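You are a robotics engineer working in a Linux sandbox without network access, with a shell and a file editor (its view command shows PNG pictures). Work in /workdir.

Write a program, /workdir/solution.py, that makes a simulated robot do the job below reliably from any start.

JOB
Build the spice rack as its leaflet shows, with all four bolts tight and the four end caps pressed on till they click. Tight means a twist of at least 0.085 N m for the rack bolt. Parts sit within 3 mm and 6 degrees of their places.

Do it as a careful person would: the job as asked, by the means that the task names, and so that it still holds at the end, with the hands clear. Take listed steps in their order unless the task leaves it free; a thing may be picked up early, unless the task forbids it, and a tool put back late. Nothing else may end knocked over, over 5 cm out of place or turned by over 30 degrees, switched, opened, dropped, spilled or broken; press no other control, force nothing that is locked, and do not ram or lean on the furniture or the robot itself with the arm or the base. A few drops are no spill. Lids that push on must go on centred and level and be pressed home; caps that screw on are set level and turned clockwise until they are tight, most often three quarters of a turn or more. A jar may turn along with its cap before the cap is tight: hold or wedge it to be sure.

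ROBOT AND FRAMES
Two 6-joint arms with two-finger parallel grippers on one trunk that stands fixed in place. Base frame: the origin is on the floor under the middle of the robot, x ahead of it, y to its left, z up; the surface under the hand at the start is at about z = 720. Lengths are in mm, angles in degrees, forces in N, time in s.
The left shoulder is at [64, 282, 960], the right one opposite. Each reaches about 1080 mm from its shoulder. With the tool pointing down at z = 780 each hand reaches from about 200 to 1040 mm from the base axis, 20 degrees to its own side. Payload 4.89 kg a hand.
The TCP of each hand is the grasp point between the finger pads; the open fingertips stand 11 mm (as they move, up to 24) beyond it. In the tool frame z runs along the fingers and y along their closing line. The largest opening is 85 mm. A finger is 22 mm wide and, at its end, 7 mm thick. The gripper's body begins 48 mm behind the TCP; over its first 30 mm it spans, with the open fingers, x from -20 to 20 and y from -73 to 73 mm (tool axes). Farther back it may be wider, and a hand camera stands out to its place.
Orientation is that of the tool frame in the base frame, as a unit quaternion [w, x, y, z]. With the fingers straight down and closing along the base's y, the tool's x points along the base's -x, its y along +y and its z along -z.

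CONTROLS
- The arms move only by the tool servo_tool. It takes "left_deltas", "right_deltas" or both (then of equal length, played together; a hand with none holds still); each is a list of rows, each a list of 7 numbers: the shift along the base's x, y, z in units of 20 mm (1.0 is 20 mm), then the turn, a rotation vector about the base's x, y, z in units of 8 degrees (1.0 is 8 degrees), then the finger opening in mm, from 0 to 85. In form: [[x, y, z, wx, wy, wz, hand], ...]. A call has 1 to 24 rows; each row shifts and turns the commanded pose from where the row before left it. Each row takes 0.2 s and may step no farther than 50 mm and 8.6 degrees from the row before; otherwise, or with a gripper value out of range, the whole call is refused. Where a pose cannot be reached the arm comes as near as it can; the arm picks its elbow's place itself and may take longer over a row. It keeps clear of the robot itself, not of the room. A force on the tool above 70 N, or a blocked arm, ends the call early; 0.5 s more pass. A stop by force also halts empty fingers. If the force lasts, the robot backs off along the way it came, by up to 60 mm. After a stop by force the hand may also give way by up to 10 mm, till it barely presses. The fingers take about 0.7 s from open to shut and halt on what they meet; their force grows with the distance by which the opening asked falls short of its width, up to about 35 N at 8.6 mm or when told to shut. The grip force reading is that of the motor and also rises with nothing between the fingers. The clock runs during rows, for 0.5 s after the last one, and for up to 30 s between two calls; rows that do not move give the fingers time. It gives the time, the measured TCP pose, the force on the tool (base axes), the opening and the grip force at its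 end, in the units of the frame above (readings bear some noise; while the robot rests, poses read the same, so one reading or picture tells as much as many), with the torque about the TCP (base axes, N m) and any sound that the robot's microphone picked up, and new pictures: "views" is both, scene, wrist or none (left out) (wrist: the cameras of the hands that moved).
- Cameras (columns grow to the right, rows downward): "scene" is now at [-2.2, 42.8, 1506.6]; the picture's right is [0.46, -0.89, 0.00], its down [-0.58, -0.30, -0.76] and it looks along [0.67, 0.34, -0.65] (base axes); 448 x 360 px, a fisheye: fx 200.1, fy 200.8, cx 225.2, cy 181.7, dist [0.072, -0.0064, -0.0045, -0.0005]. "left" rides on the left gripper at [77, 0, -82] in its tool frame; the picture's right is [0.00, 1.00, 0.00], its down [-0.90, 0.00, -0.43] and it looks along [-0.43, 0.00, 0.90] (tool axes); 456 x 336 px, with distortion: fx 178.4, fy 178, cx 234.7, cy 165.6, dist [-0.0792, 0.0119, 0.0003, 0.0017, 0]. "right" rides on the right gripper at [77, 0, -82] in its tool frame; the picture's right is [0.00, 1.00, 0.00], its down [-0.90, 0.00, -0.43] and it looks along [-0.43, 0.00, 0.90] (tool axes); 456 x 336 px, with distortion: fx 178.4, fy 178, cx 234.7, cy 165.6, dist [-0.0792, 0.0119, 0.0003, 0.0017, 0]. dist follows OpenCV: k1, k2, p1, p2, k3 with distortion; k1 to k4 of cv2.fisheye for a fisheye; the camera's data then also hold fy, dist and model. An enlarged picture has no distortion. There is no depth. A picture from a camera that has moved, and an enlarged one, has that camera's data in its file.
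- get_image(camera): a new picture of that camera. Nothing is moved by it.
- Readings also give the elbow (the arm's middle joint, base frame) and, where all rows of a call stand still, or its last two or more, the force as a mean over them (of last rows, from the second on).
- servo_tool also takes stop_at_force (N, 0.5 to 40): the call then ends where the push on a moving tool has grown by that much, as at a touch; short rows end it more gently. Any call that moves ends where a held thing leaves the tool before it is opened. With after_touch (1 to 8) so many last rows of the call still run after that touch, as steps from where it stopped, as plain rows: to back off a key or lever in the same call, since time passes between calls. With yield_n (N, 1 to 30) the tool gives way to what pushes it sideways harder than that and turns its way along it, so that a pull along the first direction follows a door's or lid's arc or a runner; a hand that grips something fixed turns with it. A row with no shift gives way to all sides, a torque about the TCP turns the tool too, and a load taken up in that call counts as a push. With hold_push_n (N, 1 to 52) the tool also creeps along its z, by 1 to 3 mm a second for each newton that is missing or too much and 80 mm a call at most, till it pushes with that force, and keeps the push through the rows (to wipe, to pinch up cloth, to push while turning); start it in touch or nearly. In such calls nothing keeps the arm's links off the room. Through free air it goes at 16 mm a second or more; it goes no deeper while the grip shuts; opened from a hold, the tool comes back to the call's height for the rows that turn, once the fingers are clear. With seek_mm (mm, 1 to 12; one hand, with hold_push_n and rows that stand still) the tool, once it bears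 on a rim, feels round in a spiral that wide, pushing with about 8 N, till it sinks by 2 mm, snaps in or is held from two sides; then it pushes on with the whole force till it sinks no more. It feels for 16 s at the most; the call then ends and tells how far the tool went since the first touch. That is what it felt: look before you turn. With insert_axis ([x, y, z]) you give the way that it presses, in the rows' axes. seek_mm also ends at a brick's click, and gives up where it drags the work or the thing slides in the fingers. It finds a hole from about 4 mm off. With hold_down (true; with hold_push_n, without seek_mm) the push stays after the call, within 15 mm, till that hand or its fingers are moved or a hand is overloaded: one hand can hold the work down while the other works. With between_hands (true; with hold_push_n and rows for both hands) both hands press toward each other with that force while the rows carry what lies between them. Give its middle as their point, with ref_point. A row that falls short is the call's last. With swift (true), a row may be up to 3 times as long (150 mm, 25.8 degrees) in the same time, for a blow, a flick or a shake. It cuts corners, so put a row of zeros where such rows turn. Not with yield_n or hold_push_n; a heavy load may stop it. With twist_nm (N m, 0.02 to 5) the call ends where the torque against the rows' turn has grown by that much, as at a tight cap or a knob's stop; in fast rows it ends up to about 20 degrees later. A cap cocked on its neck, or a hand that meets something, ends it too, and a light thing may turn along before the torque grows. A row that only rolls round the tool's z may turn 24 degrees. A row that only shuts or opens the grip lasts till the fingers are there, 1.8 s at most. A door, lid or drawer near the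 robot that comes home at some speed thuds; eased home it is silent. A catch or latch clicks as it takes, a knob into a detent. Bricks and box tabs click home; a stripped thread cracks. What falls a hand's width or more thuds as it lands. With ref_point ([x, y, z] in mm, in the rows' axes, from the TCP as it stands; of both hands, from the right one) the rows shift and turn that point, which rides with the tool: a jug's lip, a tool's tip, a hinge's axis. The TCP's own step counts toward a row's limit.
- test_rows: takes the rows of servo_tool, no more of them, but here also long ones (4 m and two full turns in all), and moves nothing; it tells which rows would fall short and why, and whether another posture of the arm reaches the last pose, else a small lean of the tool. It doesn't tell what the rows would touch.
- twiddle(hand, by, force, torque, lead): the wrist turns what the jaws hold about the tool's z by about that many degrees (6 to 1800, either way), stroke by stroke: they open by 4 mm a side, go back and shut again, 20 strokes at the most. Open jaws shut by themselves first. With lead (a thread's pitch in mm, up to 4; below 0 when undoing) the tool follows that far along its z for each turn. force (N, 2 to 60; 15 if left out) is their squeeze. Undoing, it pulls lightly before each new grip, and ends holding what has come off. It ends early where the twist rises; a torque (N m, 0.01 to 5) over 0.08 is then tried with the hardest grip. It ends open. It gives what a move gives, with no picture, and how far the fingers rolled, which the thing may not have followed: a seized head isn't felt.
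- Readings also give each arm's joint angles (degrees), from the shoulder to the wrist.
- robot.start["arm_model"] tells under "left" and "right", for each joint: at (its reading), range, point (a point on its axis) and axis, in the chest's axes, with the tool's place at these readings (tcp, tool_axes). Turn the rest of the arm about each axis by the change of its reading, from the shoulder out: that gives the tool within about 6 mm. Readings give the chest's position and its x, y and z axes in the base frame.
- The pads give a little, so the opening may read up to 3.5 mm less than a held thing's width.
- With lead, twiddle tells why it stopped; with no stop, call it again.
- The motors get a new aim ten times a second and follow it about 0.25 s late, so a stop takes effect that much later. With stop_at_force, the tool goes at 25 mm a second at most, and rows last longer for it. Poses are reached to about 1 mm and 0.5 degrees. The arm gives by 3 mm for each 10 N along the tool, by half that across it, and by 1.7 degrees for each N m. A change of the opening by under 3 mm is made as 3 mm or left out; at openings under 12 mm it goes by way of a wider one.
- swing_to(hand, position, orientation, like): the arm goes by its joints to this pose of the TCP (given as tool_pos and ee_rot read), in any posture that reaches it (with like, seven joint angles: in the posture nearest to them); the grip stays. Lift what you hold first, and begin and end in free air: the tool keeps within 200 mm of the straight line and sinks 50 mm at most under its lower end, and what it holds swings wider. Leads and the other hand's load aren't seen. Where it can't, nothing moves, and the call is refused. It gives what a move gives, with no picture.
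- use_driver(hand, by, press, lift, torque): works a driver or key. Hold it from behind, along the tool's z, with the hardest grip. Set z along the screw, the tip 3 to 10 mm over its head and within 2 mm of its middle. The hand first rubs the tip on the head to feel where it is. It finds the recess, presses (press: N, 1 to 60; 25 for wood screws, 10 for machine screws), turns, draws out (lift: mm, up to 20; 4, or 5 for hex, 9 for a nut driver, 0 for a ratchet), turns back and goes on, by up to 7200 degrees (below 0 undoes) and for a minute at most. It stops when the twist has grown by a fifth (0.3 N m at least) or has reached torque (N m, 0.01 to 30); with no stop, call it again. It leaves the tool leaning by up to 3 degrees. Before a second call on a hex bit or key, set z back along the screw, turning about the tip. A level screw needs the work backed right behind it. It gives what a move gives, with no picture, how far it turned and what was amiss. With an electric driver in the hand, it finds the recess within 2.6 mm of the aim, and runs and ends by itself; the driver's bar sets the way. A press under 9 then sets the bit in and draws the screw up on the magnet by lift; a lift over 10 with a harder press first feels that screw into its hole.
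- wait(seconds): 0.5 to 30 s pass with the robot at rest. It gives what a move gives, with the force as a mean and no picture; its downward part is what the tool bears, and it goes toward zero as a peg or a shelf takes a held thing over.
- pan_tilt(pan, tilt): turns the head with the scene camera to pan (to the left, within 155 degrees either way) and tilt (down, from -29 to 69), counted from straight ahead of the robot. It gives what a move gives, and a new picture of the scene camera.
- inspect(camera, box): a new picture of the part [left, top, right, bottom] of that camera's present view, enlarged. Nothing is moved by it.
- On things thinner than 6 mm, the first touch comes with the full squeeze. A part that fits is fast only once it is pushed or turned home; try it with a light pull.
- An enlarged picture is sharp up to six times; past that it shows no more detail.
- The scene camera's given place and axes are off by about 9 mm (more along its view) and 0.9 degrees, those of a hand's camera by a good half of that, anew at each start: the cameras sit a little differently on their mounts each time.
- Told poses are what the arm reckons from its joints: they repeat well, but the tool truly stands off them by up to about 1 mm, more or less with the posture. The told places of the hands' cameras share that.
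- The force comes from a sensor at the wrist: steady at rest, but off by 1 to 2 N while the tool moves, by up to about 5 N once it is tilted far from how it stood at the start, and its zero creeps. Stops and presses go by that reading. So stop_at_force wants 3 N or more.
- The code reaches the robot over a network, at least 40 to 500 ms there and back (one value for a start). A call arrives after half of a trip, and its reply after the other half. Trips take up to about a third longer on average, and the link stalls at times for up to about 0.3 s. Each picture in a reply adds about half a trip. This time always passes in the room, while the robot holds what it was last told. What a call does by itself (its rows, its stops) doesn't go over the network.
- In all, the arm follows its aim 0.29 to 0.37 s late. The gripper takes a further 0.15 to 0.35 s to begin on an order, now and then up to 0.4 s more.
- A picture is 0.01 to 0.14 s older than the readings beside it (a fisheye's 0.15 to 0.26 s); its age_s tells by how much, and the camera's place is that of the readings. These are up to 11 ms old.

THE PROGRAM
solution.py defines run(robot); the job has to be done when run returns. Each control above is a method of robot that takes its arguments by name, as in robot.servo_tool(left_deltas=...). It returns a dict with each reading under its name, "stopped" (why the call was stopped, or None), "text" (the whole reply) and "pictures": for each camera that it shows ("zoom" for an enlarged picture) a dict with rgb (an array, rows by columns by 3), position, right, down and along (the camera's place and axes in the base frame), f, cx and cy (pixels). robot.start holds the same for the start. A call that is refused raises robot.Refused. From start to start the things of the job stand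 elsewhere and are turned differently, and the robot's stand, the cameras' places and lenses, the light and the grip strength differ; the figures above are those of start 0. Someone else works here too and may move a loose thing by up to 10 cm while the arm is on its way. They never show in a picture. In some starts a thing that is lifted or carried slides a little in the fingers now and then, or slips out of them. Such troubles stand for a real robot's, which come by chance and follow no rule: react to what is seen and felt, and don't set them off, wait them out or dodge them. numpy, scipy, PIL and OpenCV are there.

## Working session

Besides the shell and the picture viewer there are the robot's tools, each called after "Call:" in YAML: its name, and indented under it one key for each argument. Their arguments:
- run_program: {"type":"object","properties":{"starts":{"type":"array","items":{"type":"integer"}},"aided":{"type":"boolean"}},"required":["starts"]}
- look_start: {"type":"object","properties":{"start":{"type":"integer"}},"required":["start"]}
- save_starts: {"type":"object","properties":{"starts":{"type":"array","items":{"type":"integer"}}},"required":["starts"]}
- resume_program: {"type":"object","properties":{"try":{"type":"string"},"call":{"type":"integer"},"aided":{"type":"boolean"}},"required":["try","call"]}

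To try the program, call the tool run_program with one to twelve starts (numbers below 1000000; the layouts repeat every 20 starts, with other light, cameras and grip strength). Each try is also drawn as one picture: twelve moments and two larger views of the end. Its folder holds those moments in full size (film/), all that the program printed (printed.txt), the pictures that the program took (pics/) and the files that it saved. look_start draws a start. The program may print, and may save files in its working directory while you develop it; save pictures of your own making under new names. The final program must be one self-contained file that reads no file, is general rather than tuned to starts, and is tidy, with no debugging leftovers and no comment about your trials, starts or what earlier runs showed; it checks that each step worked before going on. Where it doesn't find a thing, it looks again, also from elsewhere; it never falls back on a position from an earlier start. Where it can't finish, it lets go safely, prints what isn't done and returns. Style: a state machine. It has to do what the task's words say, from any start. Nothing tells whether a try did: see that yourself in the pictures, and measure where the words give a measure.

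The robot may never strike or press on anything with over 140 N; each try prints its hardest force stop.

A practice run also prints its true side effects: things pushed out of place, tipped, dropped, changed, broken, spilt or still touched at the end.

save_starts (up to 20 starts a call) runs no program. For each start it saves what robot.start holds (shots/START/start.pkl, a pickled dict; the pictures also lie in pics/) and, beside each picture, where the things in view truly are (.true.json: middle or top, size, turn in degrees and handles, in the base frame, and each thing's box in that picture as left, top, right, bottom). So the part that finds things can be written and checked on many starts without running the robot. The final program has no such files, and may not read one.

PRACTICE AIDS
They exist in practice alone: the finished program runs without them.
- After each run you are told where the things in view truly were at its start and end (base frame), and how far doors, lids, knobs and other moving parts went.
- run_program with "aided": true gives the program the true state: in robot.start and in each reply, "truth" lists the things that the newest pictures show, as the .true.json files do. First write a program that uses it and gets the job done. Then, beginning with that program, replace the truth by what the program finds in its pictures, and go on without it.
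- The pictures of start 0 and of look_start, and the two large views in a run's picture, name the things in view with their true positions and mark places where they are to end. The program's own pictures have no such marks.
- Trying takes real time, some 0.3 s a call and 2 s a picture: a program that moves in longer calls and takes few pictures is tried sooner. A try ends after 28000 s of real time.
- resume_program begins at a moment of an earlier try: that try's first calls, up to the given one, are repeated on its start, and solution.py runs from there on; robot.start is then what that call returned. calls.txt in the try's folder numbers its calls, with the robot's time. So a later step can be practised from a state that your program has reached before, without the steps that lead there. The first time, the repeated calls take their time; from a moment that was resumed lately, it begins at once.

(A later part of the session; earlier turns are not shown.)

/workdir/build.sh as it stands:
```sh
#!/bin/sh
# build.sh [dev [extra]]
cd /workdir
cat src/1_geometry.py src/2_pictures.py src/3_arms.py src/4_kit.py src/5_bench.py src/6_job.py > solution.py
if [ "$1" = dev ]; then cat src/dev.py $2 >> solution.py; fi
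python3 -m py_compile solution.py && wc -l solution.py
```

```bash
cd /workdir && ./build.sh && for s in 10 13 18; do echo "=== $s"; sed -n '/DROP/,$p' runs/041_start$s/log.txt | grep -v "settled\|find_missing\|share 1.00\|rack True\|  at \[\|JOB" | cut -c1-210 | head -70; done
```

```text
1938 solution.py
=== 10
 201 #103 DROP side frame row 9 of 22 [699.2  156.46 332.4 ]
 203 #104 TROUBLE in carry dropped on purpose
 217 #115     locate p33 4 views at [732. 380.  30.] -> [612. 338.  72.] cpu 22
 244 #123     locate p37 4 views at [612. 338.  72.] -> cpu 38
 244 #123   examine p37 False [612. 338.  72.] cpu 38
 285 #131     locate p41 4 views at [689.  81.  30.] -> [809. 159. 101.] cpu 56
 325 #139     locate p45 4 views at [809. 159. 101.] -> [834. 181.  59.] cpu 74
 325 #139     identify 4 views [806.7 185.3  60.6] [  2.  82. 180.] rest 3 1.16/0.86 T-d [-0.3  0.6  0. ] yaw -92.0 tilt 98
 325 #139   examine p45 True [806.7 185.3  60.1] [  2.  82. 180.] rest 3 T-d [-0.3  0.6  0.5] yaw -92.0 tilt 98 cpu 84
 366 #145   plan left o36 c0 y-0 t0 s227 y0 t0 s114 cpu 85
 378 #151   hold p49 [-0.49  0.   -0.  ] share 0.74 raw [-0.49  0.   -0.  ] T-d [0.4 0.3 0.1] yaw -90.0 tilt 0
 388 #155     feel True gap -0.0 o 18.8 F [0.1, -0.9, -2.7] T [0.12, 0.01, 0.0]
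 392 #159   no plan
 392 #159   drag
 392 #159 TROUBLE in drag no side frame can be taken
 407 #169     locate p54 4 views at [807. 185.  30.] -> [843. 187.  58.] cpu 105
 443 #173     locate p56 2 views at [843. 187.  58.] -> [837. 194.  89.] cpu 120
 443 #173     identify 2 views [847.2 201.2 120.8] [ 4. 20. 16.] rest 1 0.54/0.27 T-d [ 15.1 -15.9 -26.3] yaw -92.0 tilt 98
 443 #173   examine p56 False [843. 187.  58.] cpu 125
 484 #181     locate p60 4 views at [760. 225.  30.] -> [843. 185.  58.] cpu 142
 521 #187     locate p63 3 views at [843. 185.  58.] -> [850. 197.  44.] cpu 159
 521 #187     identify 3 views [891.8 181.5  41.6] [ -95.   43. -115.] rest 3 0.70/0.23 T-d [ -4.6 -12.5  10.6] yaw -92.0 tilt 98
 521 #187   examine p63 False [843. 185.  58.] cpu 170
 561 #195     locate p67 4 views at [760.  95.  30.] -> [840. 170.  59.] cpu 189
 597 #199     locate p69 2 views at [840. 170.  59.] -> [828. 160.  84.] cpu 203
 597 #199     identify 2 views [843.7 167.2 119.4] [ 17. -12. 139.] rest 1 0.50/0.17 T-d [ 18.7  20.2 -25.1] yaw -92.0 tilt 98
 597 #199   examine p69 False [840. 170.  59.] cpu 210
 632 #207     locate p73 4 views at [760. 355.  30.] -> [831. 235.  65.] cpu 229
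 661 #213     locate p76 3 views at [831. 235.  65.] -> [816. 213.  79.] cpu 246
 661 #213     identify 3 views [829.4 205.6 118.9] [21. -2. 63.] rest 1 0.47/0.16 T-d [ 31.3 -29.9 -24.7] yaw -92.0 tilt 98
 661 #213   examine p76 False [831. 235.  65.] cpu 255
 702 #221     locate p80 4 views at [630. 225.  30.] -> [566. 107.  83.] cpu 276
 741 #229     locate p84 4 views at [566. 107.  83.] -> cpu 296
 741 #229   examine p84 False [566. 107.  83.] cpu 296
 781 #237     locate p88 4 views at [630.  95.  30.] -> [569.  48.  93.] cpu 319
 816 #245     locate p92 4 views at [569.  48.  93.] -> [550.  32. 108.] cpu 337
 816 #245     identify 4 views [514.8  45.5 107.6] [-95.  69.  74.] rest 3 0.52/0.15 T-d [ 104.  -142.3  -20.9] yaw -90.0 tilt 0
 816 #245   examine p92 False [569.  48.  93.] cpu 343
 857 #253     locate p96 4 views at [760. -35.  30.] -> [833.  85.  78.] cpu 366
 895 #259     locate p99 3 views at [833.  85.  78.] -> [815. 110. 205.] cpu 388
 895 #259     identify 3 views [854.8  99.6 201.5] [100. -44.  70.] rest 2 0.71/0.15 T-d [  33.7   74.4 -151.6] yaw -92.0 tilt 98
 895 #259   examine p99 False [833.  85.  78.] cpu 397
 936 #267     locate p103 4 views at [630. 355.  30.] -> [750. 236. 107.] cpu 419
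 966 #273     locate p106 3 views at [750. 236. 107.] -> [775. 212.  75.] cpu 439
 966 #273     identify 3 views [810.9 204.7  54.1] [-134.   48. -141.] rest 3 0.54/0.22 T-d [ 73.1 -30.6 -18.4] yaw -92.0 tilt 98
 966 #273   examine p106 False [750. 236. 107.] cpu 448
 997 #274   no plan
 997 #274   find_lost
1008 #282     locate p110 4 views at [807. 185.  30.] -> [845. 189.  59.] cpu 468
1033 #286     locate p112 2 views at [845. 189.  59.] -> [831. 186.  88.] cpu 484
1033 #286     identify 2 views [834.6 190.4 122.9] [  2.  -7. 180.] rest 1 0.68/0.38 T-d [ 18.5  -4.6 -26.2] yaw -92.0 tilt 98
1033 #286   examine p112 False [845. 189.  59.] cpu 491
1068 #294     locate p116 4 views at [760. 225.  30.] -> [843. 185.  58.] cpu 513
1097 #300     locate p119 3 views at [843. 185.  58.] -> [841. 185.  59.] cpu 534
1097 #300     identify 3 views [806.8 185.2  59.8] [   3.   82. -179.] rest 3 1.03/0.81 T-d [-0.4 -0.2  1. ] yaw -92.0 tilt 98
1097 #300   examine p119 True [806.8 185.2  60.6] [   3.   82. -179.] rest 3 T-d [-0.4 -0.2  0.2] yaw -92.0 tilt 98 cpu 541
1133 #304   plan left o36 c0 y-1 t58 s294 y0 t24 s148 cpu 542
1151 #312   hold p122 [0. 0. 0.] share 0.00 raw [-0.43 -0.    0.  ] T-d [-0.6 -0.8  1.4] yaw -90.0 tilt 179
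1159 #316     feel True gap 5.7 o 18.8 F [1.3, -1.9, 0.5] T [0.24, 0.21, -0.1]
1164 #320   measure side frame p123 [-4.44  5.11  0.  ] h0.25 share 0.12 T-d [ 4.1 -5.9  7. ] yaw -90.0 tilt 180
1167 #322   measure side frame p124 [1.63 5.29 0.  ] h0.12 share 0.11 T-d [-2.  -6.1  7. ] yaw -90.0 tilt 180
1167 #322 TROUBLE in check_seat the side frame is not seen in its seat
1181 #332     locate p128 4 views at [660. 166.  30.] -> [659. 165.  95.] cpu 562
1210 #338     locate p131 3 views at [659. 165.  95.] -> [660. 164.  94.] cpu 577
1210 #338     identify 3 views [659.8 164.6 135.6] [ 0.  0. -0.] rest 1 0.77/0.41 T-d [0.4 0.3 1.4] yaw -90.0 tilt 180
1210 #338   examine p131 False [659. 165.  95.] cpu 586
1246 #346     locate p135 4 views at [630. 225.  30.] -> [659. 166.  96.] cpu 605
1278 #352     locate p138 3 views at [659. 166.  96.] -> [660. 166.  96.] cpu 619
1278 #352     identify 3 views [660.3 165.  134.4] [  0.   0. 180.] rest 1 0.90/0.53 T-d [-0.4  0.2  2.6] yaw -90.0 tilt 180
1278 #352   examine p138 False [659. 166.  96.] cpu 627
=== 13
 198 #106 DROP side frame row 7 of 19 [841.99 189.24 333.32]
 200 #107 TROUBLE in carry dropped on purpose
 214 #118     locate p33 4 views at [882. 340.  30.] -> [999. 305.   9.] cpu 19
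 230 #120     locate p34 1 views at [999. 305.   9.] -> cpu 19
 230 #120   examine p34 False [999. 305.   9.] cpu 19
 240 #128     locate p38 4 views at [822. 113.  30.] -> [942. 226.  88.] cpu 36
 279 #136     locate p42 4 views at [942. 226.  88.] -> [960. 251.  85.] cpu 53
 279 #136     identify 4 views [978.6 225.6 115. ] [ -9.  50. -60.] rest 3 0.69/0.34 T-d [ 49.8  53.3 -84. ] yaw 0.0 tilt 97
 279 #136   examine p42 False [942. 226.  88.] cpu 65
 319 #144     locate p46 4 views at [780. 145.  30.] -> [707.  75.  58.] cpu 87
 358 #152     locate p50 4 views at [707.  75.  58.] -> cpu 109
 358 #152   examine p50 False [707.  75.  58.] cpu 109
 399 #160     locate p54 4 views at [909. 275.  30.] -> [999. 306.   8.] cpu 126
 432 #162     locate p55 1 views at [999. 306.   8.] -> cpu 126
 432 #162   examine p55 False [999. 306.   8.] cpu 126
 441 #170     locate p59 4 views at [909. 405.  30.] -> [998. 305.   9.] cpu 141
 474 #172     locate p60 1 views at [998. 305.   9.] -> cpu 141
 474 #172   examine p60 False [998. 305.   9.] cpu 141
 483 #180     locate p64 4 views at [910. 145.  30.] -> [970. 264.  81.] cpu 160
 522 #188     locate p68 4 views at [970. 264.  81.] -> [995. 289.  15.] cpu 177
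 522 #188     identify 4 views [1037.1  280.8   13.9] [93.  7. 75.] rest 2 0.71/0.39 T-d [ 10.4  11.3 -11.8] yaw 0.0 tilt 97
 522 #188   examine p68 False [970. 264.  81.] cpu 188
 562 #196     locate p72 4 views at [780.  15.  30.] -> cpu 209
 602 #204     locate p76 4 views at [779. 275.  30.] -> [680. 155.  57.] cpu 229
 636 #212     locate p80 4 views at [680. 155.  57.] -> cpu 248
 636 #212   examine p80 False [680. 155.  57.] cpu 248
 669 #220   plan left o36 c0 y-0 t3 s105 y0 t3 s36 cpu 248
 684 #228   hold p84 [0.46 0.   0.  ] share 0.48 raw [0.46 0.   0.  ] T-d [-0.9 -0.3  0.3] yaw -90.0 tilt 0
 692 #232     feel True gap 0.3 o 18.7 F [0.3, 0.1, -1.5] T [-0.02, 0.06, 0.02]
 697 #236   find_lost
 708 #244     locate p89 4 views at [882. 340.  30.] -> [998. 300.  10.] cpu 264
 742 #248     locate p91 2 views at [998. 300.  10.] -> [997. 302.   9.] cpu 279
 742 #248     identify 2 views [1049.1  298.9    3.1] [94.  0. 85.] rest 2 0.85/0.66 T-d [-0.4  0.5 -2.3] yaw 0.0 tilt 97
 742 #248   examine p91 True [1049.1  298.9    3.1] [94.  0. 85.] rest 2 T-d [-0.4  0.5 -2.3] yaw 0.0 tilt 97 cpu 284
 742 #248   no plan
 742 #248   drag
 742 #248 TROUBLE in drag no side frame can be taken
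 777 #257     locate p95 4 views at [1049.  299.   30.] -> [999. 303.   8.] cpu 304
 801 #259     locate p96 1 views at [999. 303.   8.] -> cpu 304
 801 #259   examine p96 False [999. 303.   8.] cpu 304
 810 #267     locate p100 4 views at [909. 275.  30.] -> [1000.  306.    8.] cpu 325
 834 #269     locate p101 1 views at [1000.  306.    8.] -> cpu 325
 834 #269   examine p101 False [1000.  306.    8.] cpu 325
 843 #277     locate p105 4 views at [909. 405.  30.] -> [999. 305.   8.] cpu 338
 863 #279     locate p106 1 views at [999. 305.   8.] -> cpu 338
 863 #279   examine p106 False [999. 305.   8.] cpu 338
 874 #287     locate p110 4 views at [910. 145.  30.] -> [965. 262.  83.] cpu 360
 911 #293     locate p113 3 views at [965. 262.  83.] -> [990. 287.  19.] cpu 379
 911 #293     identify 3 views [1033.1  275.3   20. ] [93. 10. 73.] rest 2 0.70/0.35 T-d [ 14.   15.2 -18. ] yaw 0.0 tilt 97
 911 #293   examine p113 False [965. 262.  83.] cpu 387
 952 #301     locate p117 4 views at [1039.  536.   30.] -> [967. 416.  99.] cpu 412
 987 #309     locate p121 4 views at [967. 416.  99.] -> [956. 391.  93.] cpu 434
 987 #309     identify 4 views [959.9 378.7 129.4] [  -3.   12. -117.] rest 1 0.49/0.18 T-d [ 45.3 -84.3 -84.4] yaw 0.0 tilt 97
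 987 #309   examine p121 False [967. 416.  99.] cpu 447
1029 #317     locate p125 4 views at [779. 275.  30.] -> [688. 156.  59.] cpu 469
1062 #325     locate p129 4 views at [688. 156.  59.] -> cpu 493
1062 #325   examine p129 False [688. 156.  59.] cpu 493
1098 #333     locate p133 4 views at [909. 535.  30.] -> [978. 415.  60.] cpu 517
1136 #341     locate p137 4 views at [978. 415.  60.] -> [971. 391.  81.] cpu 542
1136 #341     identify 4 views [980.9 379.4 124.6] [11. -6. 60.] rest 1 0.54/0.16 T-d [ 31.  -84.4 -79.6] yaw 0.0 tilt 97
1136 #341   examine p137 False [978. 415.  60.] cpu 558
1176 #349     locate p141 4 views at [779. 405.  30.] -> cpu 579
1199 #350   no plan
1199 #350   find_lost
1209 #358     locate p145 4 views at [1049.  299.   30.] -> [999. 307.   9.] cpu 595
1227 #360     locate p146 1 views at [999. 307.   9.] -> cpu 595
1227 #360   examine p146 False [999. 307.   9.] cpu 595
1236 #368     locate p150 4 views at [909. 275.  30.] -> [1001.  301.    6.] cpu 612
1261 #370     locate p151 1 views at [1001.  301.    6.] -> cpu 612
1261 #370   examine p151 False [1001.  301.    6.] cpu 612
=== 18
 250 #101 DROP side frame row 11 of 21 [810.71  22.76 334.99]
 252 #102 TROUBLE in carry dropped on purpose
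 274 #113     locate p33 4 views at [882. 330.  30.] -> cpu 21
 318 #121     locate p37 4 views at [796. -54.  30.] -> [902. -97.  30.] cpu 35
 363 #129     locate p41 4 views at [902. -97.  30.] -> [905. -98.  28.] cpu 49
 363 #129     identify 4 views [ 946.3 -116.6   12.1] [103.   5.  69.] rest 2 1.01/0.83 T-d [0.5 0.  1.4] yaw 180.0 tilt 103
 363 #129   examine p41 True [ 946.3 -116.6   12.1] [103.   5.  69.] rest 2 T-d [0.5 0.  1.4] yaw 180.0 tilt 103 cpu 59
 363 #129   no plan
 363 #129   drag
 363 #129 TROUBLE in drag no side frame can be taken
 410 #139     locate p45 4 views at [ 946. -117.   30.] -> [ 910. -102.   17.] cpu 79
 447 #147     locate p49 4 views at [ 910. -102.   17.] -> [907. -96.  28.] cpu 97
 447 #147     identify 4 views [ 946.3 -116.7   12.3] [103.   5.  69.] rest 2 0.98/0.81 T-d [0.5 0.1 1.2] yaw 180.0 tilt 103
 447 #147   examine p49 True [ 946.3 -116.7   12.3] [103.   5.  69.] rest 2 T-d [0.5 0.1 1.2] yaw 180.0 tilt 103 cpu 108
 447 #147   no plan
 447 #147   drag
 447 #147 TROUBLE in drag no side frame can be taken
 495 #157     locate p53 4 views at [ 946. -117.   30.] -> [907. -99.  28.] cpu 124
 538 #165     locate p57 4 views at [907. -99.  28.] -> [909. -99.  26.] cpu 139
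 538 #165     identify 4 views [ 946.3 -116.7   12.3] [103.   5.  69.] rest 2 1.00/0.81 T-d [0.6 0.1 1.3] yaw 180.0 tilt 103
 538 #165   examine p57 True [ 946.3 -116.7   12.3] [103.   5.  69.] rest 2 T-d [0.6 0.1 1.3] yaw 180.0 tilt 103 cpu 148
 538 #165   no plan
 538 #165   drag
 538 #165 TROUBLE in drag no side frame can be taken
 585 #175     locate p61 4 views at [ 946. -117.   30.] -> [913. -97.  24.] cpu 166
 629 #183     locate p65 4 views at [913. -97.  24.] -> [907. -98.  26.] cpu 181
 629 #183     identify 4 views [ 946.4 -116.9   12.1] [103.   5.  69.] rest 2 1.00/0.82 T-d [0.4 0.2 1.4] yaw 180.0 tilt 103
 629 #183   examine p65 True [ 946.4 -116.9   12.1] [103.   5.  69.] rest 2 T-d [0.4 0.2 1.4] yaw 180.0 tilt 103 cpu 193
 672 #189   plan left o36 c0 y0 t15 s137 y-0 t15 s20 cpu 193
 691 #197   hold p69 [0. 0. 0.] share 0.26 raw [-0.    0.    4.88] T-d [-0.1  0.2 -0.5] yaw -90.0 tilt 0
 704 #202     feel True gap -0.1 o 18.9 F [-0.7, -0.6, -1.9] T [0.0, -0.1, 0.02]
 710 #206   no plan
 710 #206   drag
 710 #206 TROUBLE in drag no side frame can be taken
 728 #216     locate p74 4 views at [ 946. -117.   30.] -> [913. -94.  23.] cpu 210
 767 #224     locate p78 4 views at [913. -94.  23.] -> [906. -91.  21.] cpu 226
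 767 #224     identify 4 views [ 947.7 -115.2   12. ] [103.   6.  67.] rest 2 0.95/0.82 T-d [0.6 0.3 0.6] yaw -180.0 tilt 103
 767 #224   examine p78 True [ 947.7 -115.2   12. ] [103.   6.  67.] rest 2 T-d [0.6 0.3 0.6] yaw -180.0 tilt 103 cpu 237
 767 #224   no plan
 767 #224   drag
 767 #224 TROUBLE in drag no side frame can be taken
 814 #234     locate p82 4 views at [ 948. -115.   30.] -> [913. -97.  20.] cpu 254
 854 #242     locate p86 4 views at [913. -97.  20.] -> [913. -94.  22.] cpu 271
 854 #242     identify 4 views [ 947.6 -115.2   12. ] [103.   6.  67.] rest 2 0.94/0.81 T-d [0.7 0.4 0.7] yaw -180.0 tilt 103
 854 #242   examine p86 True [ 947.6 -115.2   12. ] [103.   6.  67.] rest 2 T-d [0.7 0.4 0.7] yaw -180.0 tilt 103 cpu 282
 854 #242   no plan
 854 #242   drag
 854 #242 TROUBLE in drag no side frame can be taken
 901 #252     locate p90 4 views at [ 948. -115.   30.] -> [906. -96.  28.] cpu 297
 937 #260     locate p94 4 views at [906. -96.  28.] -> [904. -96.  27.] cpu 316
 937 #260     identify 4 views [ 947.4 -115.3   11.9] [103.   6.  67.] rest 2 0.96/0.82 T-d [0.9 0.4 0.7] yaw -180.0 tilt 103
 937 #260   examine p94 True [ 947.4 -115.3   11.9] [103.   6.  67.] rest 2 T-d [0.9 0.4 0.7] yaw -180.0 tilt 103 cpu 329
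 937 #260   no plan
 937 #260   drag
 937 #260 TROUBLE in drag no side frame can be taken
 971 #262   finish
 971 #262 GAVE UP side frame
 977 #263 END jobs left 2 cpu 329
```

```bash
cd /workdir && cat src/5_bench.py
```

```text
# ---------------------------------------------------------------- the bench

@dataclass(eq=False)
class Part:
    kind: Kind
    pose: Pose
    rest: Rest
    home: Pose             # its place in its holder
    seat: Pose = None      # in the rack, once it is fitted
    state: str = "stock"   # "stock", "astray", "missing" (to be searched for) or "lost"
    failed: list = field(default_factory=list)  # poses of the tool that did not get hold of it
    shifts: int = 0        # how often it was to be drawn or put aside

    @property
    def lying(self):
        """The part over the point on which it lies; a small one at its present slant."""
        if not self.kind.small:
            return self.rest.pose
        pose = Pose(rot=angles_turn(self.pose.angles * (1, 1, 0)))
        x, y, _ = pose(self.kind.centre)
        return pose.shifted(-x, -y, -pose(corners_of(self.kind.rests[1].outline))[:, 2].min())

    def failures(self, tool):
        """The cost that earlier failures add to taking it with the tool at this pose; none is tried a third time."""
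        near = [other for other in self.failed if np.linalg.norm(other.pos - tool.pos) < 20]
        same = sum(np.sum(other.rot * tool.rot) > 2.9 for other in near)
        return 15 * (len(self.failed) + len(near) + same) if same < 2 else math.inf


@dataclass
class Plan:
    """An arm's way with a part: the grasp, and the part's pose at the start and the goal as that grasp counts it."""
    arm: Arm
    part: Part
    grasp: Grasp
    start: Pose
    goal: Pose
    rest: Rest = None      # at the goal, if that is not the part's seat


class Bench:
    """Where the board, the rack and the parts are known to be, and the ways of moving the parts among them."""

    def __init__(self, pose):
        self.board = self.rack = pose
        self.aligned = False
        self.parts = [Part(kind, pose @ place, kind.rests[0], pose @ place) for kind, place in STOCK]

    def move_board(self, pose):
        for part in self.parts:
            part.pose = part.home = pose @ self.board.inverse() @ part.home
        self.board = self.rack = pose

    def place_of(self, part):
        return self.rack @ part.seat if part.seat else part.pose

    def loose(self, kind, *states):
        return [part for part in self.parts if part.kind is kind and not part.seat and part.state in states]

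    def known(self, without):
        return [part for part in self.parts if part is not without and part.state in ("stock", "astray")]

    def taken(self, part, pose):
        """Whether another part of this kind is known to lie there, or a long one along the same line."""
        middle, half = middle_of(part.kind.on_rack), part.kind.lever * part.kind.long
        ends = pose(middle + [(-half, 0, 0), (half, 0, 0)])
        for place in (self.place_of(other) for other in self.known(part) if other.kind is part.kind):
            along, across, up = Pose(place(middle), yaw=place.heading).inverse()(ends).T
            if abs(along.mean()) < half + 8 and np.abs(across).max() < 8 and abs(up.mean()) < 60:
                return True
        return False

    def in_rack(self, part):
        """Whether some of the part is over the rack's base."""
        return bool(np.all(np.abs(self.rack.inverse()(part.pose(part.kind.points))[:, :2]) < (65, 150), 1).any())

    def things(self, without):
        """Pose, boxes and look of each known thing."""
        parts = self.known(without)
        return [*((self.board, boxes, look) for look, boxes in FIXTURES.items()),
                *((self.place_of(part), part.kind.boxes, part.kind.look) for part in parts),
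                *((self.place_of(part), part.kind.pins, "glint") for part in parts if part.kind.pins)]

    def distances(self, points, without=None):
        """The distance of each point from the known things; below zero within them."""
        least = np.full(len(points), math.inf)
        for pose, boxes, _ in self.things(without):
            x, y, z = pose.inverse()(points).T
            for (x0, y0, z0), *_, (x1, y1, z1) in boxes:
                least = np.minimum(least, np.maximum.reduce([x0 - x, x - x1, y0 - y, y - y1, z0 - z, z - z1]))
        return least

    def distance(self, points, without=None):
        return self.distances(points, without).min()

    def places_round(self, trail):
        """Places from which the table and the fitted shelf are searched: the trail, then the nearest to it first."""
        grid = [place for place in self.board(lattice(block((-160, 230), 455, 0), 130))
                if self.distance([place + (0, 0, 300)]) > 0]
        if any(part.kind is SHELF and part.seat for part in self.parts):
            grid += [*self.rack([(0, -65, 127), (0, 65, 127)])]
        places = []
        grid.sort(key=lambda place: min(apart(place, point) for point in trail))
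        for place in [point * (1, 1, 0) for point in trail] + grid:
            if all(np.linalg.norm(place - other) > 40 for other in places):
                places.append(place)
        return places

    def locate(self, part, views, tones, middle, reach):
        """Where within reach of the middle something new shows that may be the part: poses of its centre."""
        kind = part.kind
        scenery = [(pose(box), look) for pose, boxes, look in self.things(part) for box in boxes if look != "plain"]
        scenery.sort(key=lambda piece: (piece[1] == "glint", piece[0][:, 2].max()))
        for view in views:
            view.discount(kind.look, scenery, self.board(lattice(BOARD * (1, 1, 0), 6)), tones, middle)
        if len(views) < 2:
            return []
        if kind.small:
            size = kind.grasps[0].width
            blobs = find_blobs(views, middle, reach, size, lambda points: abs(self.distances(points, part) - 10) < 8)
            return [Pose(point) for point in itertools.islice(blobs, 3)]
        boxes = [box + 3 * np.sign(box - box.mean(0)) * (kind is ROD) for box in kind.boxes]
        ranges = [((-10, 35), (-12, 12)), ((15, 210), (-50, 50)), ((-10, 210), (-12, 12))]
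        ranges += [((40, 110), (rest.pitch - 40, rest.pitch + 40)) for rest in kind.rests if rest.pitch]
        bounds = [[*((v - reach, v + reach) for v in middle[:2]), heights, (-20, 200), pitches, (-200, 200)]
                  for heights, pitches in ranges]
        regions = fit_region(views, boxes - kind.centre, kind.core - kind.centre, bounds)
        best = max(regions, key=lambda fit: fit.score - 0.01 * self.hover(part, fit.pose), default=Fit(None))
        return [best.pose] if best.share > (0.47 if kind is ROD else 0.505) else []

    def hover(self, part, centre):
        """How far one half of a large part would be from anything that could bear it."""
        points = part.kind.points - part.kind.centre
        gaps, along = self.distances(centre(points), part), points[:, 2 if abs(centre.rot[2, 0]) > 0.8 else 0]
        return max(4.0, gaps[along < 20].min(), gaps[along > -20].min())

    def ground(self, point, without):
        """The height of the first known thing from the point down."""
        heights = np.arange(math.floor(point[2]), -16, -0.5)
        within = self.distances(np.array([(*point[:2], z) for z in heights]).reshape(-1, 3), without) <= 0
        return heights[within.argmax()] if within.any() else -15.0

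    def identify(self, part, views, centre):
        """The best fit of the part to these views, with its rest.

        A large part is fitted anew round each better fit, a small one on top of the ground if it seems to lie in it.
        """
        best = (0.0, Fit(centre @ Pose(-part.kind.centre)), None)
        for reach in (2,) if part.kind.small else (8, 4, 8, 4, 4):
            centre = best[1].pose @ Pose(part.kind.centre)
            best = max([best, *self.fits(part, views, centre, reach)], key=lambda result: result[0])
        _, fit, rest = best
        if part.kind.small and rest.use != "held":
            x, y, z = min(fit.pose(corners_of(rest.outline)), key=lambda corner: corner[2])
            above = (x, y, z + 9), fit.pose(part.kind.centre) + (0, 0, 3)
            depth = min(self.ground(point, part) for point in above) - z
            if depth > 1.5:
                raised = fit_outline(views, rest.outline, fit.pose.shifted(z=depth), (6, 6, 0, 0, 0, 15))
                fit = raised if raised.score > fit.score - 0.2 else fit
        return fit, rest

    def fits(self, part, views, centre, reach):
        """Merit, fit and rest for the likeliest ways in which the part may lie round its centre."""
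        kind, starts = part.kind, []
        holes = [other.home.pos for other in self.parts if other.kind is kind]
        sunk = kind.small and (centre.pos[2] > 120 or any(np.linalg.norm(hole - centre.pos) < 14 for hole in holes))
        for twin in kind.twins:
            pose = centre @ Pose(rot=angles_turn(twin)) @ Pose(-kind.centre)
            rest = min(reversed(kind.rests), key=lambda rest: rest.slant(pose))
            if rest.use != "held" and rest.slant(pose) < 58:
                starts.append((pose, rest, rest.outline))
            if sunk and rest.upright:
                starts.append((pose, kind.rests[0], kind.rests[1].outline[:1]))
        rough = [(fit_outline(views, outline, pose, (4.5, 4.5, 4.5, 0, 0, 0), 0.6), rest, outline)
                 for pose, rest, outline in starts]
        for start, rest, outline in sorted(rough, key=lambda result: -result[0].score)[:6 if kind.small else 3]:
            handicap = 0.15 * (rest.use in ("held", "poised"))
            if kind.small:
                level = start.pose.rolled(kind.centre, rest.roll)
                fit = fit_outline(views, outline, level, (2.5, 2.5, 2.5, 0, 0, 20))
                yield fit.score - handicap, fit, rest
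            if kind.long:
                start = fit_outline(views, outline, start.pose, (30, 0, 0, 0, 0, 0), 0.6)
            fit = fit_outline(views, outline, start.pose, reach)
            yield fit.score - handicap - 0.12, fit, rest

    def lay_on_ground(self, part, pose, rest):
        """Note that the part lies astray at about this pose; where it is that near to something, it rests on it."""
        if part.kind in (SLAT, ROD):
            pose = pose.rolled(part.kind.centre, rest.roll)
        gap = self.distance([min(pose(corners_of(rest.outline)), key=lambda corner: corner[2])], part)
        part.pose, part.rest, part.state = pose.shifted(z=-gap * (abs(gap) < 2)), rest, "astray"

    def has_room(self, arm, tool, opening, margin, without=None):
        """Whether hand and wrist can come down to this pose."""
        if self.distance(arm.wrist_joints(tool), without) < 65:
            return False
        points = tool(hand_points(round(opening)))
        return all(self.distance(points + back * way_out(tool), without) > margin for back in (0, 20, 45, 80))

    @staticmethod
    @functools.lru_cache(maxsize=50000)
    def holds(arm, kind, pose, grasp):
        """The ways to count the part's pose so that the arm reaches it with this grasp, with costs, cheapest first."""
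        found = []
        for alike in kind.alike[:1] if grasp.rough else kind.alike:
            tool = pose @ alike @ grasp.tool
            if tool.tilt > 64 or abs(tool.yaw) > 172 or abs(arm.links.roll(tool)) > 160:
                continue
            if (slack := arm.slack(tool.shifted(z=kind.entry + 25))) > 4:
                cost = 0.25 * tool.tilt + 0.01 * tool.tilt ** 2 + 0.01 * abs(tool.yaw - 1) + 0.3 * max(0, 25 - slack)
                found.append((cost, pose @ alike))
        return sorted(found, key=lambda hold: hold[0])

    def starts(self, arm, part, pose, grasp):
        """The holds of a part that is to be picked up at this pose, in view of earlier failures."""
        holds = self.holds(arm, part.kind, pose, grasp)
        if part.failed:
            holds = [(cost + part.failures(hold @ grasp.tool), hold) for cost, hold in holds]
        return sorted((hold for hold in holds if hold[0] < math.inf), key=lambda hold: hold[0])

    def clear_hold(self, arm, part, holds, grasp, opening):
        """The first of these holds for which the hand has room; without one, an endless cost and None."""
        clear = (hold for hold in holds if self.has_room(arm, hold[1] @ grasp.tool, opening, 0.3, part))
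        return next(clear, (math.inf, None))

    def usable(self, part, arms, grasps):
        """The first few dozen of these grasps with which an arm can take the part where it lies."""
        def works(arm, grasp):
            return self.clear_hold(arm, part, self.starts(arm, part, part.pose, grasp), grasp, grasp.opening)[1]

        grasps = sorted(grasps, key=lambda grasp: grasp.cost + part.failures(part.pose @ grasp.tool))
        return list(itertools.islice((grasp for grasp in grasps if any(works(arm, grasp) for arm in arms)), 48))

    def choose_plan(self, places, goal, arms, grasps, rest=None):
        """The least strained way to bring one part from its place to the goal without touching anything, or None.

        The first of the arms is preferred. With a rest, the goal is not the part's seat.
        """
        kind, options = next(iter(places)).kind, []
        for arm, grasp in itertools.product(arms, grasps):
            ends = self.holds(arm, kind, goal, grasp)
            for part, pose in places.items() if ends else ():
                if begins := self.starts(arm, part, pose, grasp):
                    extra = grasp.cost + 1.5 * (arm is not arms[0]) + 0.002 * apart(pose.pos, goal.pos)
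                    extra += 0.01 * apart((pose.pos + goal.pos) / 2, arm.links.shoulder)
                    options.append((begins[0][0] + ends[0][0] + extra, extra, arm, part, grasp, begins, ends))
        least, plan = math.inf, None
        for bound, extra, arm, part, grasp, begins, ends in sorted(options, key=lambda option: option[0]):
            if bound >= least:
                break
            start_cost, start = self.clear_hold(arm, part, begins, grasp, grasp.opening)
            goal_cost, end = self.clear_hold(arm, part, ends if start else [], grasp, grasp.width + 5)
            if start_cost + goal_cost + extra < least:
                least, plan = start_cost + goal_cost + extra, Plan(arm, part, grasp, start, end, rest)
        return plan

    def lay_downs(self, part, rest):
        """Poses for laying the part down in this rest: its holder, and free places, near and open ones first."""
        def remoteness(spot):
            return apart(spot, part.pose.pos) + 4 * max(0, 80 - self.distance([spot + (0, 0, 105)], part))

        ways = [Pose(yaw=self.board.yaw + angle) @ rest.pose for angle in range(0, rest.period, 45)]
        if rest.use == "held":
            yield part.home.shifted(z=part.kind.drop)
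        if rest.use == "slats":
            yield from (way.shifted(*self.rack((0, 20, 27))) for way in ways)
        spots, used = self.board(lattice(block((-150, 120), 390, 0), 30)) if rest.use == "bare" else [], []
        for spot in sorted(spots, key=remoteness):
            if all(apart(spot, other) > 55 for other in used):
                poses = (way.shifted(*spot) for way in ways)
                if poses := [pose for pose in poses if self.is_free(pose(part.kind.points) * (1, 1, 0), part)]:
                    used.append(spot)
                    yield from poses

    def is_free(self, footprint, part):
        return self.on_board(footprint) and self.distance(footprint + (0, 0, 20), part) > 19

    def on_board(self, points):
        local = self.board.inverse()(points)[:, :2]
        return bool(np.all((local > BOARD[0, :2]) & (local < BOARD[-1, :2])))

    def rescue_plan(self, part, seat, arms):
        """A way to lay the part down in an earlier rest, or else somewhere from where it can go on; or None."""
        kind, rests = part.kind, part.kind.rests
        grasps = kind.grasps + kind.rescues

        def goals(rest):
            """Places from which the upright part gets to its seat, and one that lies as now to an earlier rest."""
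            def leads_on(pose):
                if rest.upright:
                    return self.choose_plan({part: pose}, seat, arms, kind.grasps)
                onward = (self.choose_plan({part: pose}, goal, arms, grasps)
                          for earlier in rests[:rests.index(rest)] for goal in stations(earlier)[:8])
                return rest is not part.rest or any(onward)

            return list(itertools.islice(filter(leads_on, itertools.islice(self.lay_downs(part, rest), 48)), 16))

        stations = functools.cache(goals)
        usable = self.usable(part, arms, grasps)
        for rest in rests[:rests.index(part.rest) + 1] if usable else ():
            for goal in stations(rest):
                if plan := self.choose_plan({part: part.pose}, goal, arms, usable, rest):
                    return plan
        usable = self.usable(part, arms, pinches(kind, part.pose)) if kind.small else []
        rest = part.rest if part.rest.use == "bare" else rests[1]
        for goal in stations(rest) if usable else ():
            if plan := self.choose_plan({part: part.pose}, goal @ rest.pose.inverse() @ part.lying, arms, usable, rest):
                return plan
        return None

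    def drag_path(self, part, arm):
        """A path for the shut fingertips that draws the part into the open or tips it over, or None."""
        rest, lying, options = part.rest, part.lying, []
        level = part.pose @ lying.inverse()
        corners = lying(corners_of(rest.outline if part.kind.small else rest.outline[:1]))
        top = corners[corners[:, 2] > corners[:, 2].max() - (0.8 if part.kind.small else 0.3)]
        points = part.pose(part.kind.points)
        low, high = (np.maximum(points, (-math.inf, -math.inf, z))
                     for z in (points[:, 2].min() + 3, max(points[:, 2].max(), level.pos[2] + 16)))
        for heading, (length, lead) in itertools.product(range(0, 360, 45), ((14, 3.5), (28, 1.5))):
            way = Pose(yaw=heading)((1, 0, 0))
            if rest.use == "tip":
                pivot = way * (corners @ way).max()
                edge = Pose(top.mean(0) + way * ((top - top.mean(0)) @ way).max())
                path = [edge.turned(pivot, np.cross((0, 0, angle), way)).pos + lead * way for angle in range(0, 61, 5)]
                if np.linalg.norm(pivot) > 12:
                    continue
            else:
                path = np.linspace(top.mean(0), top.mean(0) + length * way, length // 2 + 1)
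            shift = level.rot @ way * length
            free = all(self.distance(low + shift * share, part) > -1.5 for share in (0.3, 0.6, 1))
            if free and (tools := self.stroke(arm, part, level(path), level.heading + heading)):
                room = min(self.distance(high + shift, part), 14) + 20 * self.on_board([high.mean(0) + 2 * shift])
                options.append((room - 0.05 * length, tools))
        options.sort(key=lambda option: -option[0])
        return options[part.shifts % len(options)][1] if options else None

    def stroke(self, arm, part, path, heading):
        """Poses of the tool with room for the hand that lead the shut fingertips along the path, or None."""
        along = wrap(heading + 90, 180)
        for yaw in (yaw for yaw in (along, along + 90, along - 90) if abs(yaw) < 115):
            tool = arm.leaning(Pose(path[0], yaw=yaw) @ tips_at(0, 0, 0), path[0], 10)
            tools = [tool.shifted(*point - path[0]) for point in path]
            if all(self.has_room(arm, end.shifted(z=5), 0, 1, part) for end in (tools[0], tools[-1])):
                return tools
        return None
```

```bash
cd /workdir && cat src/4_kit.py
```

```text
# ---------------------------------------------------------------- the kit
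# The rack's frame lies on the board under the middle of the base, with y along the rack.
# A part's frame lies in the middle of its top, with x along it and y along the fingers' closing line.

PIN = Spot("light", 1, 0, 2.9, 5.5)
HOLE = Spot("wood", -1, 0, 3.5, 6.5)
RING = Spot("light", 1, 4.0, 5.5, 8.0)
HEAD = Spot("light", 1, 0, 4.8, 8.0)


@dataclass(eq=False)
class Rest:
    """One way in which a part can lie."""
    roll: float        # about its x axis
    height: float      # of its origin over what it lies on
    period: int        # turn about the vertical after which it looks the same
    outline: list
    # "held" or "pegged" in its holder, "bare" on the board, on the lower "slats", "poised" by chance, or to "tip" over
    use: str = "bare"
    pitch: float = 0.0  # about its y axis

    def pose(self):
        """The part over the point on which it lies."""
        rot = angles_turn([self.roll, self.pitch, 0])
        x, y, _ = rot @ middle_of(self.outline)
        return Pose((-x, -y, self.height), rot)

    @property
    def upright(self):
        return not (self.roll or self.pitch)

    def slant(self, pose):
        """The angle by which a part at this pose is off from lying so."""
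        return math.degrees(math.acos(np.clip(self.pose.rot[2] @ pose.rot[2], -1, 1)))


@dataclass(eq=False)
class Grasp:
    tool: Pose         # in the part's frame
    width: float
    opening: float     # of the fingers as they come down
    cost: float = 0.0
    rough: bool = False  # the part may turn in the fingers, so that this only does for moving it aside

    @property
    def least(self):
        """The opening that is read at least while the part is held."""
        return 3.0 if self.rough else self.width - 3.5


@dataclass(eq=False)
class Kind:
    """What is known of one sort of part; lengths are in its own frame."""
    name: str
    look: str          # the channel in which it is high
    boxes: list        # the room that it takes
    rests: list        # the first is that in its holder
    on_rack: list      # its outline against the dark rack
    in_hand: list      # and as the camera sees it in the fingers,
    shown: list        # round these points
    entry: float       # height over its seat at which it can first touch
    leeway: float      # height over its seat up to which it may be let go
    lever: float       # distance of its fitting ends from the middle
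    alike: list        # turns that leave it the same
    grasps: list       # of the upright part
    rescues: list = field(default_factory=list)  # grasps that turn it from one rest to another
    twins: list = field(default_factory=list)    # roll, pitch and heading by which it may be mistaken from afar
    pins: list = field(default_factory=list)     # boxes of the steel pins that stand on it
    drop: float = 0.0  # height from which a rescue lets it slide into its holder

    @property
    def long(self):
        return self.lever > 60

    @property
    def small(self):
        return self.lever < 30

    def points(self):
        return np.concatenate([lattice(box, 9) for box in self.boxes])

    def centre(self):
        return self.points.mean(0)

    def core(self):
        """Some points well within the part."""
        points = np.concatenate([lattice(box - 0.4 * np.ptp(box, axis=0).min() * np.sign(box - box.mean(0)) / 2, 7)
                                 for box in self.boxes])
        return np.random.default_rng(0).permutation(points)[:160]


def yaws(step):
    return [Pose(yaw=angle) for angle in range(0, 360, step)]


def grasps(width, openings, *tools):
    return [Grasp(tool, width, opening, 20 * k) for k, opening in enumerate(openings) for tool in tools]


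def from_above(width, openings, depth, leans, shifts=(0,)):
    """Grasps with the lower corner of the fingertips at the depth; the first opening and shift are preferred."""
    found = []
    for lean, shift in itertools.product(leans, shifts):
        tool = tips_at(shift + np.clip(0.3 * lean, -4, 4), 0, 11 * math.sin(math.radians(abs(lean))) - depth, lean)
        for grasp in grasps(width, openings, tool @ Pose((0, 0, tip_reach(0) - tip_reach(width)))):
            found.append(replace(grasp, cost=grasp.cost + 0.4 * abs(shift - shifts[0])))
    return found


def pinches(kind, pose):
    """Rough grasps from all sides on a small part that lies at this pose, the surest first."""
    corners, core, found = pose(corners_of(kind.rests[1].outline)), pose(kind.core), []
    for turned, lean in itertools.product(yaws(15), (0, 20, 40)):
        local = turned.inverse()(corners)
        low, high = local.min(0), local.max(0)
        (x, y, _), width = (low + high) / 2, high[1] - low[1]
        for shift, z in itertools.product(range(-15, 16, 3), (low[2] + 1, high[2] - 7)):
            tool = turned @ tips_at(x + shift, y, z + 11 * math.sin(math.radians(lean)), lean)
            across, _, depth = tool.inverse()(core).T
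            if (covered := np.mean((abs(across) < 11) & (depth < tip_reach(0)))) > 0.2:
                cost = 50 - 25 * covered + width + 0.3 * (lean + abs(shift))
                found += [Grasp(pose.inverse() @ tool, width, width + room, cost - room, rough=True)
                          for room in (9, 3.5)]
    return sorted(found, key=lambda grasp: grasp.cost)


def attitudes(period):
    """All ways in which a small part may lie, roughly; upright, it looks the same after a turn by the period."""
    return [(roll, 0, heading) for roll in (0, 50, 85, 120, 180)
            for heading in range(0, 360 if roll % 180 else period, 30)]


def rod_piece(radius, start, end):
    return Solid(circles((radius, start), (radius, end))[:, [2, 0, 1]], "glint")


ROLLS = [(roll, 0, 0) for roll in range(0, 360, 30)]
SLAT_BODY = [Solid(rounded(108, 9, 14, 0.8), "wood")]
SLAT_HOLES = [disc(x, 0, 0, 3.5, -1) for x in (-90, 90)]
SLAT = Kind(
    "slat", look="wood", boxes=[block(108, 9, (-14, 0))],
    rests=[Rest(0, 14, 180, SLAT_BODY + SLAT_HOLES), Rest(90, 9, 180, SLAT_BODY, "tip")],
    on_rack=SLAT_BODY, in_hand=SLAT_BODY, shown=[(-108, 0, 0), (-50, 0, 0)],
    entry=11, leeway=5.5, lever=90, alike=yaws(180), twins=ROLLS,
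    grasps=from_above(18, (27, 22), 7, range(-16, 1, 4), (-6, -45, 45, -85, 85)))

FRAME_RINGS = [(-18, 0, 0), (18, 0, 0)]
FRAME_TOPS = RING.solids(FRAME_RINGS)
FRAME_BARS = [block(41, 9.25, (-18, 0)), block(41, 9.25, (-82, -64))]
FRAME_POSTS = [block(9.25, 9.25, (-122, 23)) + (x, 0, 0) for x in (-50, 50)]
FRAME_PRONGS = [block(2.9, 9.25, (23, 38)) + (x, 0, 0) for x in (-56.35, -43.65, 43.65, 56.35)]
FRAME_BODY = [Solid(box, "dark") for box in FRAME_BARS + FRAME_POSTS + FRAME_PRONGS]
FRAME_FLAT_GRASPS = [replace(grasp, tool=Pose((x, 9.25, z), turn([-90, 0, 0])) @ turned @ grasp.tool)
                     for x, z, first in ((0, -9, 0), (0, -73, 0), (-50, -41, 1), (50, -41, 1))
                     for turned in yaws(90)[first::2] for grasp in from_above(18.5, (30,), 15, (0, 20, -20))]
FRAME_PRONG_TOOLS = [Pose((x, 0, 0), yaw=90) @ tips_at(side * depth, 0, 19, side * lean)
                     for x in (-50, 50) for side in (-1, 1) for depth, lean in ((2.5, 60), (0.2, 45))]
FRAME_POST_TOOLS = [tips_at(-44, 0, z, lean) for z in (-46, -90, -5) for lean in (45, 60, 90, 115)]
FRAME = Kind(
    "side frame", look="dark", boxes=FRAME_BARS + [block(9.25, 9.25, (-122, 38)) + (x, 0, 0) for x in (-50, 50)],
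    rests=[Rest(0, 122, 180, FRAME_TOPS, "pegged"), Rest(0, 122, 180, FRAME_BODY + FRAME_TOPS),
           Rest(90, 9.25, 360, FRAME_BODY, "slats"), Rest(0, 59.25, 360, FRAME_BODY, pitch=90)],
    on_rack=FRAME_TOPS, in_hand=FRAME_TOPS, shown=[(18, 0, 0), (-50, 0, 38)],
    entry=22, leeway=6, lever=50, alike=yaws(180), twins=[(0, 0, 0), (0, 180, 0), (180, 0, 0), (0, 0, 180)],
    grasps=from_above(18.5, (36,), 17, range(-24, 25, 3)),
    rescues=grasps(18.5, (32, 24), *FRAME_PRONG_TOOLS, *FRAME_POST_TOOLS) + FRAME_FLAT_GRASPS)

SHELF_PINS = [(x, y, 15.3) for x in (-90, 90) for y in (-17, 17)]
SHELF_TOPS = [disc(*pin, 2.7, 1) for pin in SHELF_PINS]
SHELF_BOXES = [block(148.5, 39.5, (-9, 0)), block(121, (-39.5, -36.5), (0, 12)), block(121, (36.5, 39.5), (0, 12))]
SHELF_BODY = [Solid(box, "dark") for box in SHELF_BOXES]
SHELF = Kind(
    "upper shelf", look="dark", boxes=SHELF_BOXES, pins=[block(3, 3, (-15, 0)) + pin for pin in SHELF_PINS],
    rests=[Rest(0, 9, 180, SHELF_TOPS, "held"), Rest(0, 9, 180, SHELF_BODY + SHELF_TOPS)],
    on_rack=SHELF_TOPS, in_hand=SHELF_TOPS, shown=SHELF_PINS[:2],
    entry=44, leeway=6, lever=135, alike=yaws(180), twins=[(0, 0, 0), (180, 0, 0)],
    grasps=from_above(79, (85,), 2, range(-12, 1, 4), (0, -45, 45)))

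BOLT_BODY = [Solid(circles((5, 0), (5, -6)), "glint"), Solid(circles((3, -6), (3, -16.5), (2.5, -17)), "glint")]
BOLT_TOP = [disc(0, 0, 0, 4.7, 1)]
BOLT = Kind(
    "bolt", look="glint", boxes=[block(5, 5, (-6, 0)), block(3, 3, (-17, -6))],
    rests=[Rest(0, 6, 1, [Solid(circles((4.8, 0)), "wood", -1)], "held"), Rest(77, 6.2, 360, BOLT_BODY),
           Rest(180, 0, 1, BOLT_BODY[::-1], "tip"), Rest(0, 17, 1, BOLT_BODY, "poised")],
    on_rack=BOLT_TOP, in_hand=BOLT_TOP + [disc(0, 0, 0, 3.0, -1)], shown=[(0, 0, 0), (0, 0, -17)],
    entry=5.5, leeway=1.2, lever=0, alike=yaws(15), twins=attitudes(1), drop=6.5,
    grasps=from_above(10, (18, 14), 5.2, range(0, 19, 3)),
    rescues=grasps(10, (20, 14), tips_at(-5.2, 0, -7.05, 25), tips_at(4.4, 0, -4, 77), tips_at(-4.4, 0, -4, -77)))

ROD_COLLARS = [rod_piece(6, 120.3 * end, 124.5 * end) for end in (-1, 1)]
ROD_ENDS = ROD_COLLARS + [rod_piece(3, a * end, b * end) for a, b in ((70, 119), (126, 144.5)) for end in (-1, 1)]
ROD = Kind(
    "guard rod", look="glint", boxes=[block(144.5, 3, 3), block((-124.5, -120.3), 6, 6), block((120.3, 124.5), 6, 6)],
    rests=[Rest(0, 6, 180, ROD_ENDS, "held"), Rest(0, 6, 180, [rod_piece(3, -144.5, 144.5), *ROD_COLLARS])],
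    on_rack=ROD_ENDS, in_hand=ROD_ENDS, shown=[(-140, 0, 0), (-100, 0, 0)],
    entry=18, leeway=4.5, lever=130, twins=ROLLS,
    alike=[flip @ Pose(rot=turn([roll, 0, 0])) for flip in yaws(180) for roll in range(-25, 26, 5)],
    grasps=from_above(6, (15, 12), 5, [0], (-30, 0, 30, -60, 60)),
    rescues=from_above(6, (15, 12), 5, [0], (-107, 107)))

CAP_TOP = [Solid(rounded(9.25, 9.25, 11.6, 1.5), "teal")]
CAP_BODY = CAP_TOP + [Solid(np.r_[block(7, 7, (-16.5, -11.6)), block(5.6, 5.6, (-19, -18))], "teal")]
CAP = Kind(
    "end cap", look="teal", boxes=[block(9.25, 9.25, (-19, 0))],
    rests=[Rest(0, 11.6, 90, CAP_TOP, "held"), Rest(0, 19, 90, CAP_BODY), Rest(90, 9.25, 360, CAP_BODY),
           Rest(180, 0, 90, CAP_BODY)],
    on_rack=CAP_TOP, in_hand=CAP_TOP, shown=[(0, 0, 0), (0, 0, -19)],
    entry=6, leeway=3, lever=10, alike=yaws(90), twins=attitudes(90), drop=2.5,
    grasps=from_above(18.5, (29, 23), 8.5, range(-21, 22, 3)),
    rescues=grasps(18.5, (29, 23), tips_at(-1.5, 0, -8, 30), tips_at(1.5, 0, -7, -150), tips_at(5, 0, -5.8, 90),
                   tips_at(-5, 0, -5.8, -90), tips_at(0, 0, -3, 180)))

# Where the board holds the parts; each is searched for round there before it is taken.
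STOCK = [*((SLAT, Pose((-165 + 36 * k, 295, 20), yaw=90)) for k in range(5)),
         *((FRAME, Pose((72, y, 122))) for y in (260, 350)),
         (SHELF, Pose((-140, 0, 17), yaw=90)),
         *((BOLT, Pose((-160 + 35 * k, -365, 22))) for k in range(4)),
         *((ROD, Pose((-20, y, 19))) for y in (-200, -240)),
         *((CAP, Pose((-155 + 48 * k, -302, 22))) for k in range(4))]
BOARD = block((-190, 148), 418, (-15, 0))
FIXTURES = {
    "plain": [BOARD, block(1000, 1000, (-80, -15))],                                             # table
    "print": [block((170, 400), 370, (0, 100)), block((210, 400), 370, (0, 330)),                # leaflet
              block((138, 148), 46, (-15, 0))],                                                  # lettering
    "dark": [block(65, 150, (0, 8)), *(block(2, 121, (0, 20)) + (x, 0, 0) for x in (-63, 63))],  # base
    "wood": [*(block(4.5, 90, (0, 14)) + (x, 0, 0) for x in (-71.5, 71.5)),                      # holders
             *(block(40, 5, (0, 14)) + (0, y, 0) for y in (-157, 157)),
             *(block((-183, -3), 5, (0, 6)) + (0, y, 0) for y in (245, 345)),
             *(block((-183, -97), 6, (0, 8)) + (0, y, 0) for y in (-60, 60)),
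             *(block(7, 7, (0, 14)) + (x, y, 0) for x in (22, 122) for y in (260, 350)),
             *(block(4, (-255, -187), (0, 16)) + (x, 0, 0) for x in (-110, 70)),
             *(block(4, 8, (16, 22)) + (x, y, 0) for x in (-110, 70) for y in (-240, -200)),
             block((-178, -40), (-378, -353), (0, 16)), block((-174, 5), (-318, -287), (0, 10.4)),
             block((50, 90), (-353, -317), (0, 45)), block((58, 82), (-368, -302), (45, 102))]}  # hex key
BOLT_TRAVEL, CAP_TRAVEL = 5.6, 1.3


@dataclass
class Job:
    """One thing to do: an action on a part of a kind at a seat, and the marks by which the rack is found for it."""
    action: str
    kind: Kind
    seat: Pose
    spot: Spot
    marks: list


def leaflet():
    """The jobs in the leaflet's order; within a step, the seats farthest from the stock come first."""
    lower, upper = (34, 0, -34), (17, -17)
    ends = (135, -135)

    def pairs(xs, y, z):
        return [(x, side * y, z) for x in xs for side in (-1, 1)]

    jobs = [Job("fit", SLAT, Pose((x, 0, 27), yaw=90), PIN, pairs(lower[k:], 90, 23.3)) for k, x in enumerate(lower)]
    jobs += [Job("fit", FRAME, Pose((0, y, 130)), HOLE, pairs(lower, 90, 27)) for y in ends[::-1]]
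    jobs += [Job("fit", SHELF, Pose((0, 0, 133), yaw=90), RING, pairs((18, -18), 135, 130))]
    for action in ("fit", "tighten"):
        jobs += [Job(action, BOLT, Pose((x, y, 139 + BOLT_TRAVEL)), PIN, pairs(upper, 90, 148.3))
                 for y in ends for x in (18, -18)]
    jobs += [Job("fit", SLAT, Pose((x, 0, 152), yaw=90), PIN, pairs(upper[k:], 90, 148.3)) for k, x in enumerate(upper)]
    jobs += [Job("fit", ROD, Pose((x, 0, 156), yaw=90), HEAD, pairs((18, -18), 135, 139)) for x in (50, -50)]
    for y in ends:
        jobs += [Job(action, CAP, Pose((x, y, 179.6 + CAP_TRAVEL)), HEAD, [(18, y, 139), (-18, y, 139)])
                 for action in ("fit", "press") for x in (50, -50)]
    return jobs


def board_pattern(points):
    """How dark and how wooden the full board is at these points of the rack's frame."""
    def covers(pose, box):
        local = pose.inverse()(points)[..., :2]
        return np.all((local > box[0, :2]) & (local < box[-1, :2]), -1)

    dark = covers(Pose(), block(65, 150, 0)) | covers(Pose((-140, 0, 0)), block(40, 149, 0))
    wood = covers(Pose((-83, -302, 0)), block(92, 15, 0)) | covers(Pose((-108, -365, 0)), block(70, 13, 0))
    for kind, pose in STOCK:
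        if kind is SLAT:
            wood |= covers(pose, block(108, 11, 0))
    return dark.astype(np.float32), wood.astype(np.float32), covers(Pose((-20, 0, 0)), block(170, 420, 0))


def find_board(view):
    """The rack's frame as the head camera sees it, and how well the picture matches."""
    cell, middle = 5.0, Pose((700, 0, 0))
    grid = middle(plane_grid(700, 900, cell)) + (0, 0, 14)
    light, wood = view.sample("light", grid), view.sample("wood", grid)
    best = (-1.0, middle)
    for angle in range(-30, 31, 2):
        dark, wooden, window = board_pattern(Pose(yaw=-angle)(plane_grid(380, 480, cell)))
        offset, score = peak((likeness(light, -dark, window) + likeness(wood, wooden, window)) / 2)
        if score > best[0]:
            best = (score, middle @ Pose((*offset * cell, 0), yaw=angle))
    return best[1], best[0]
```

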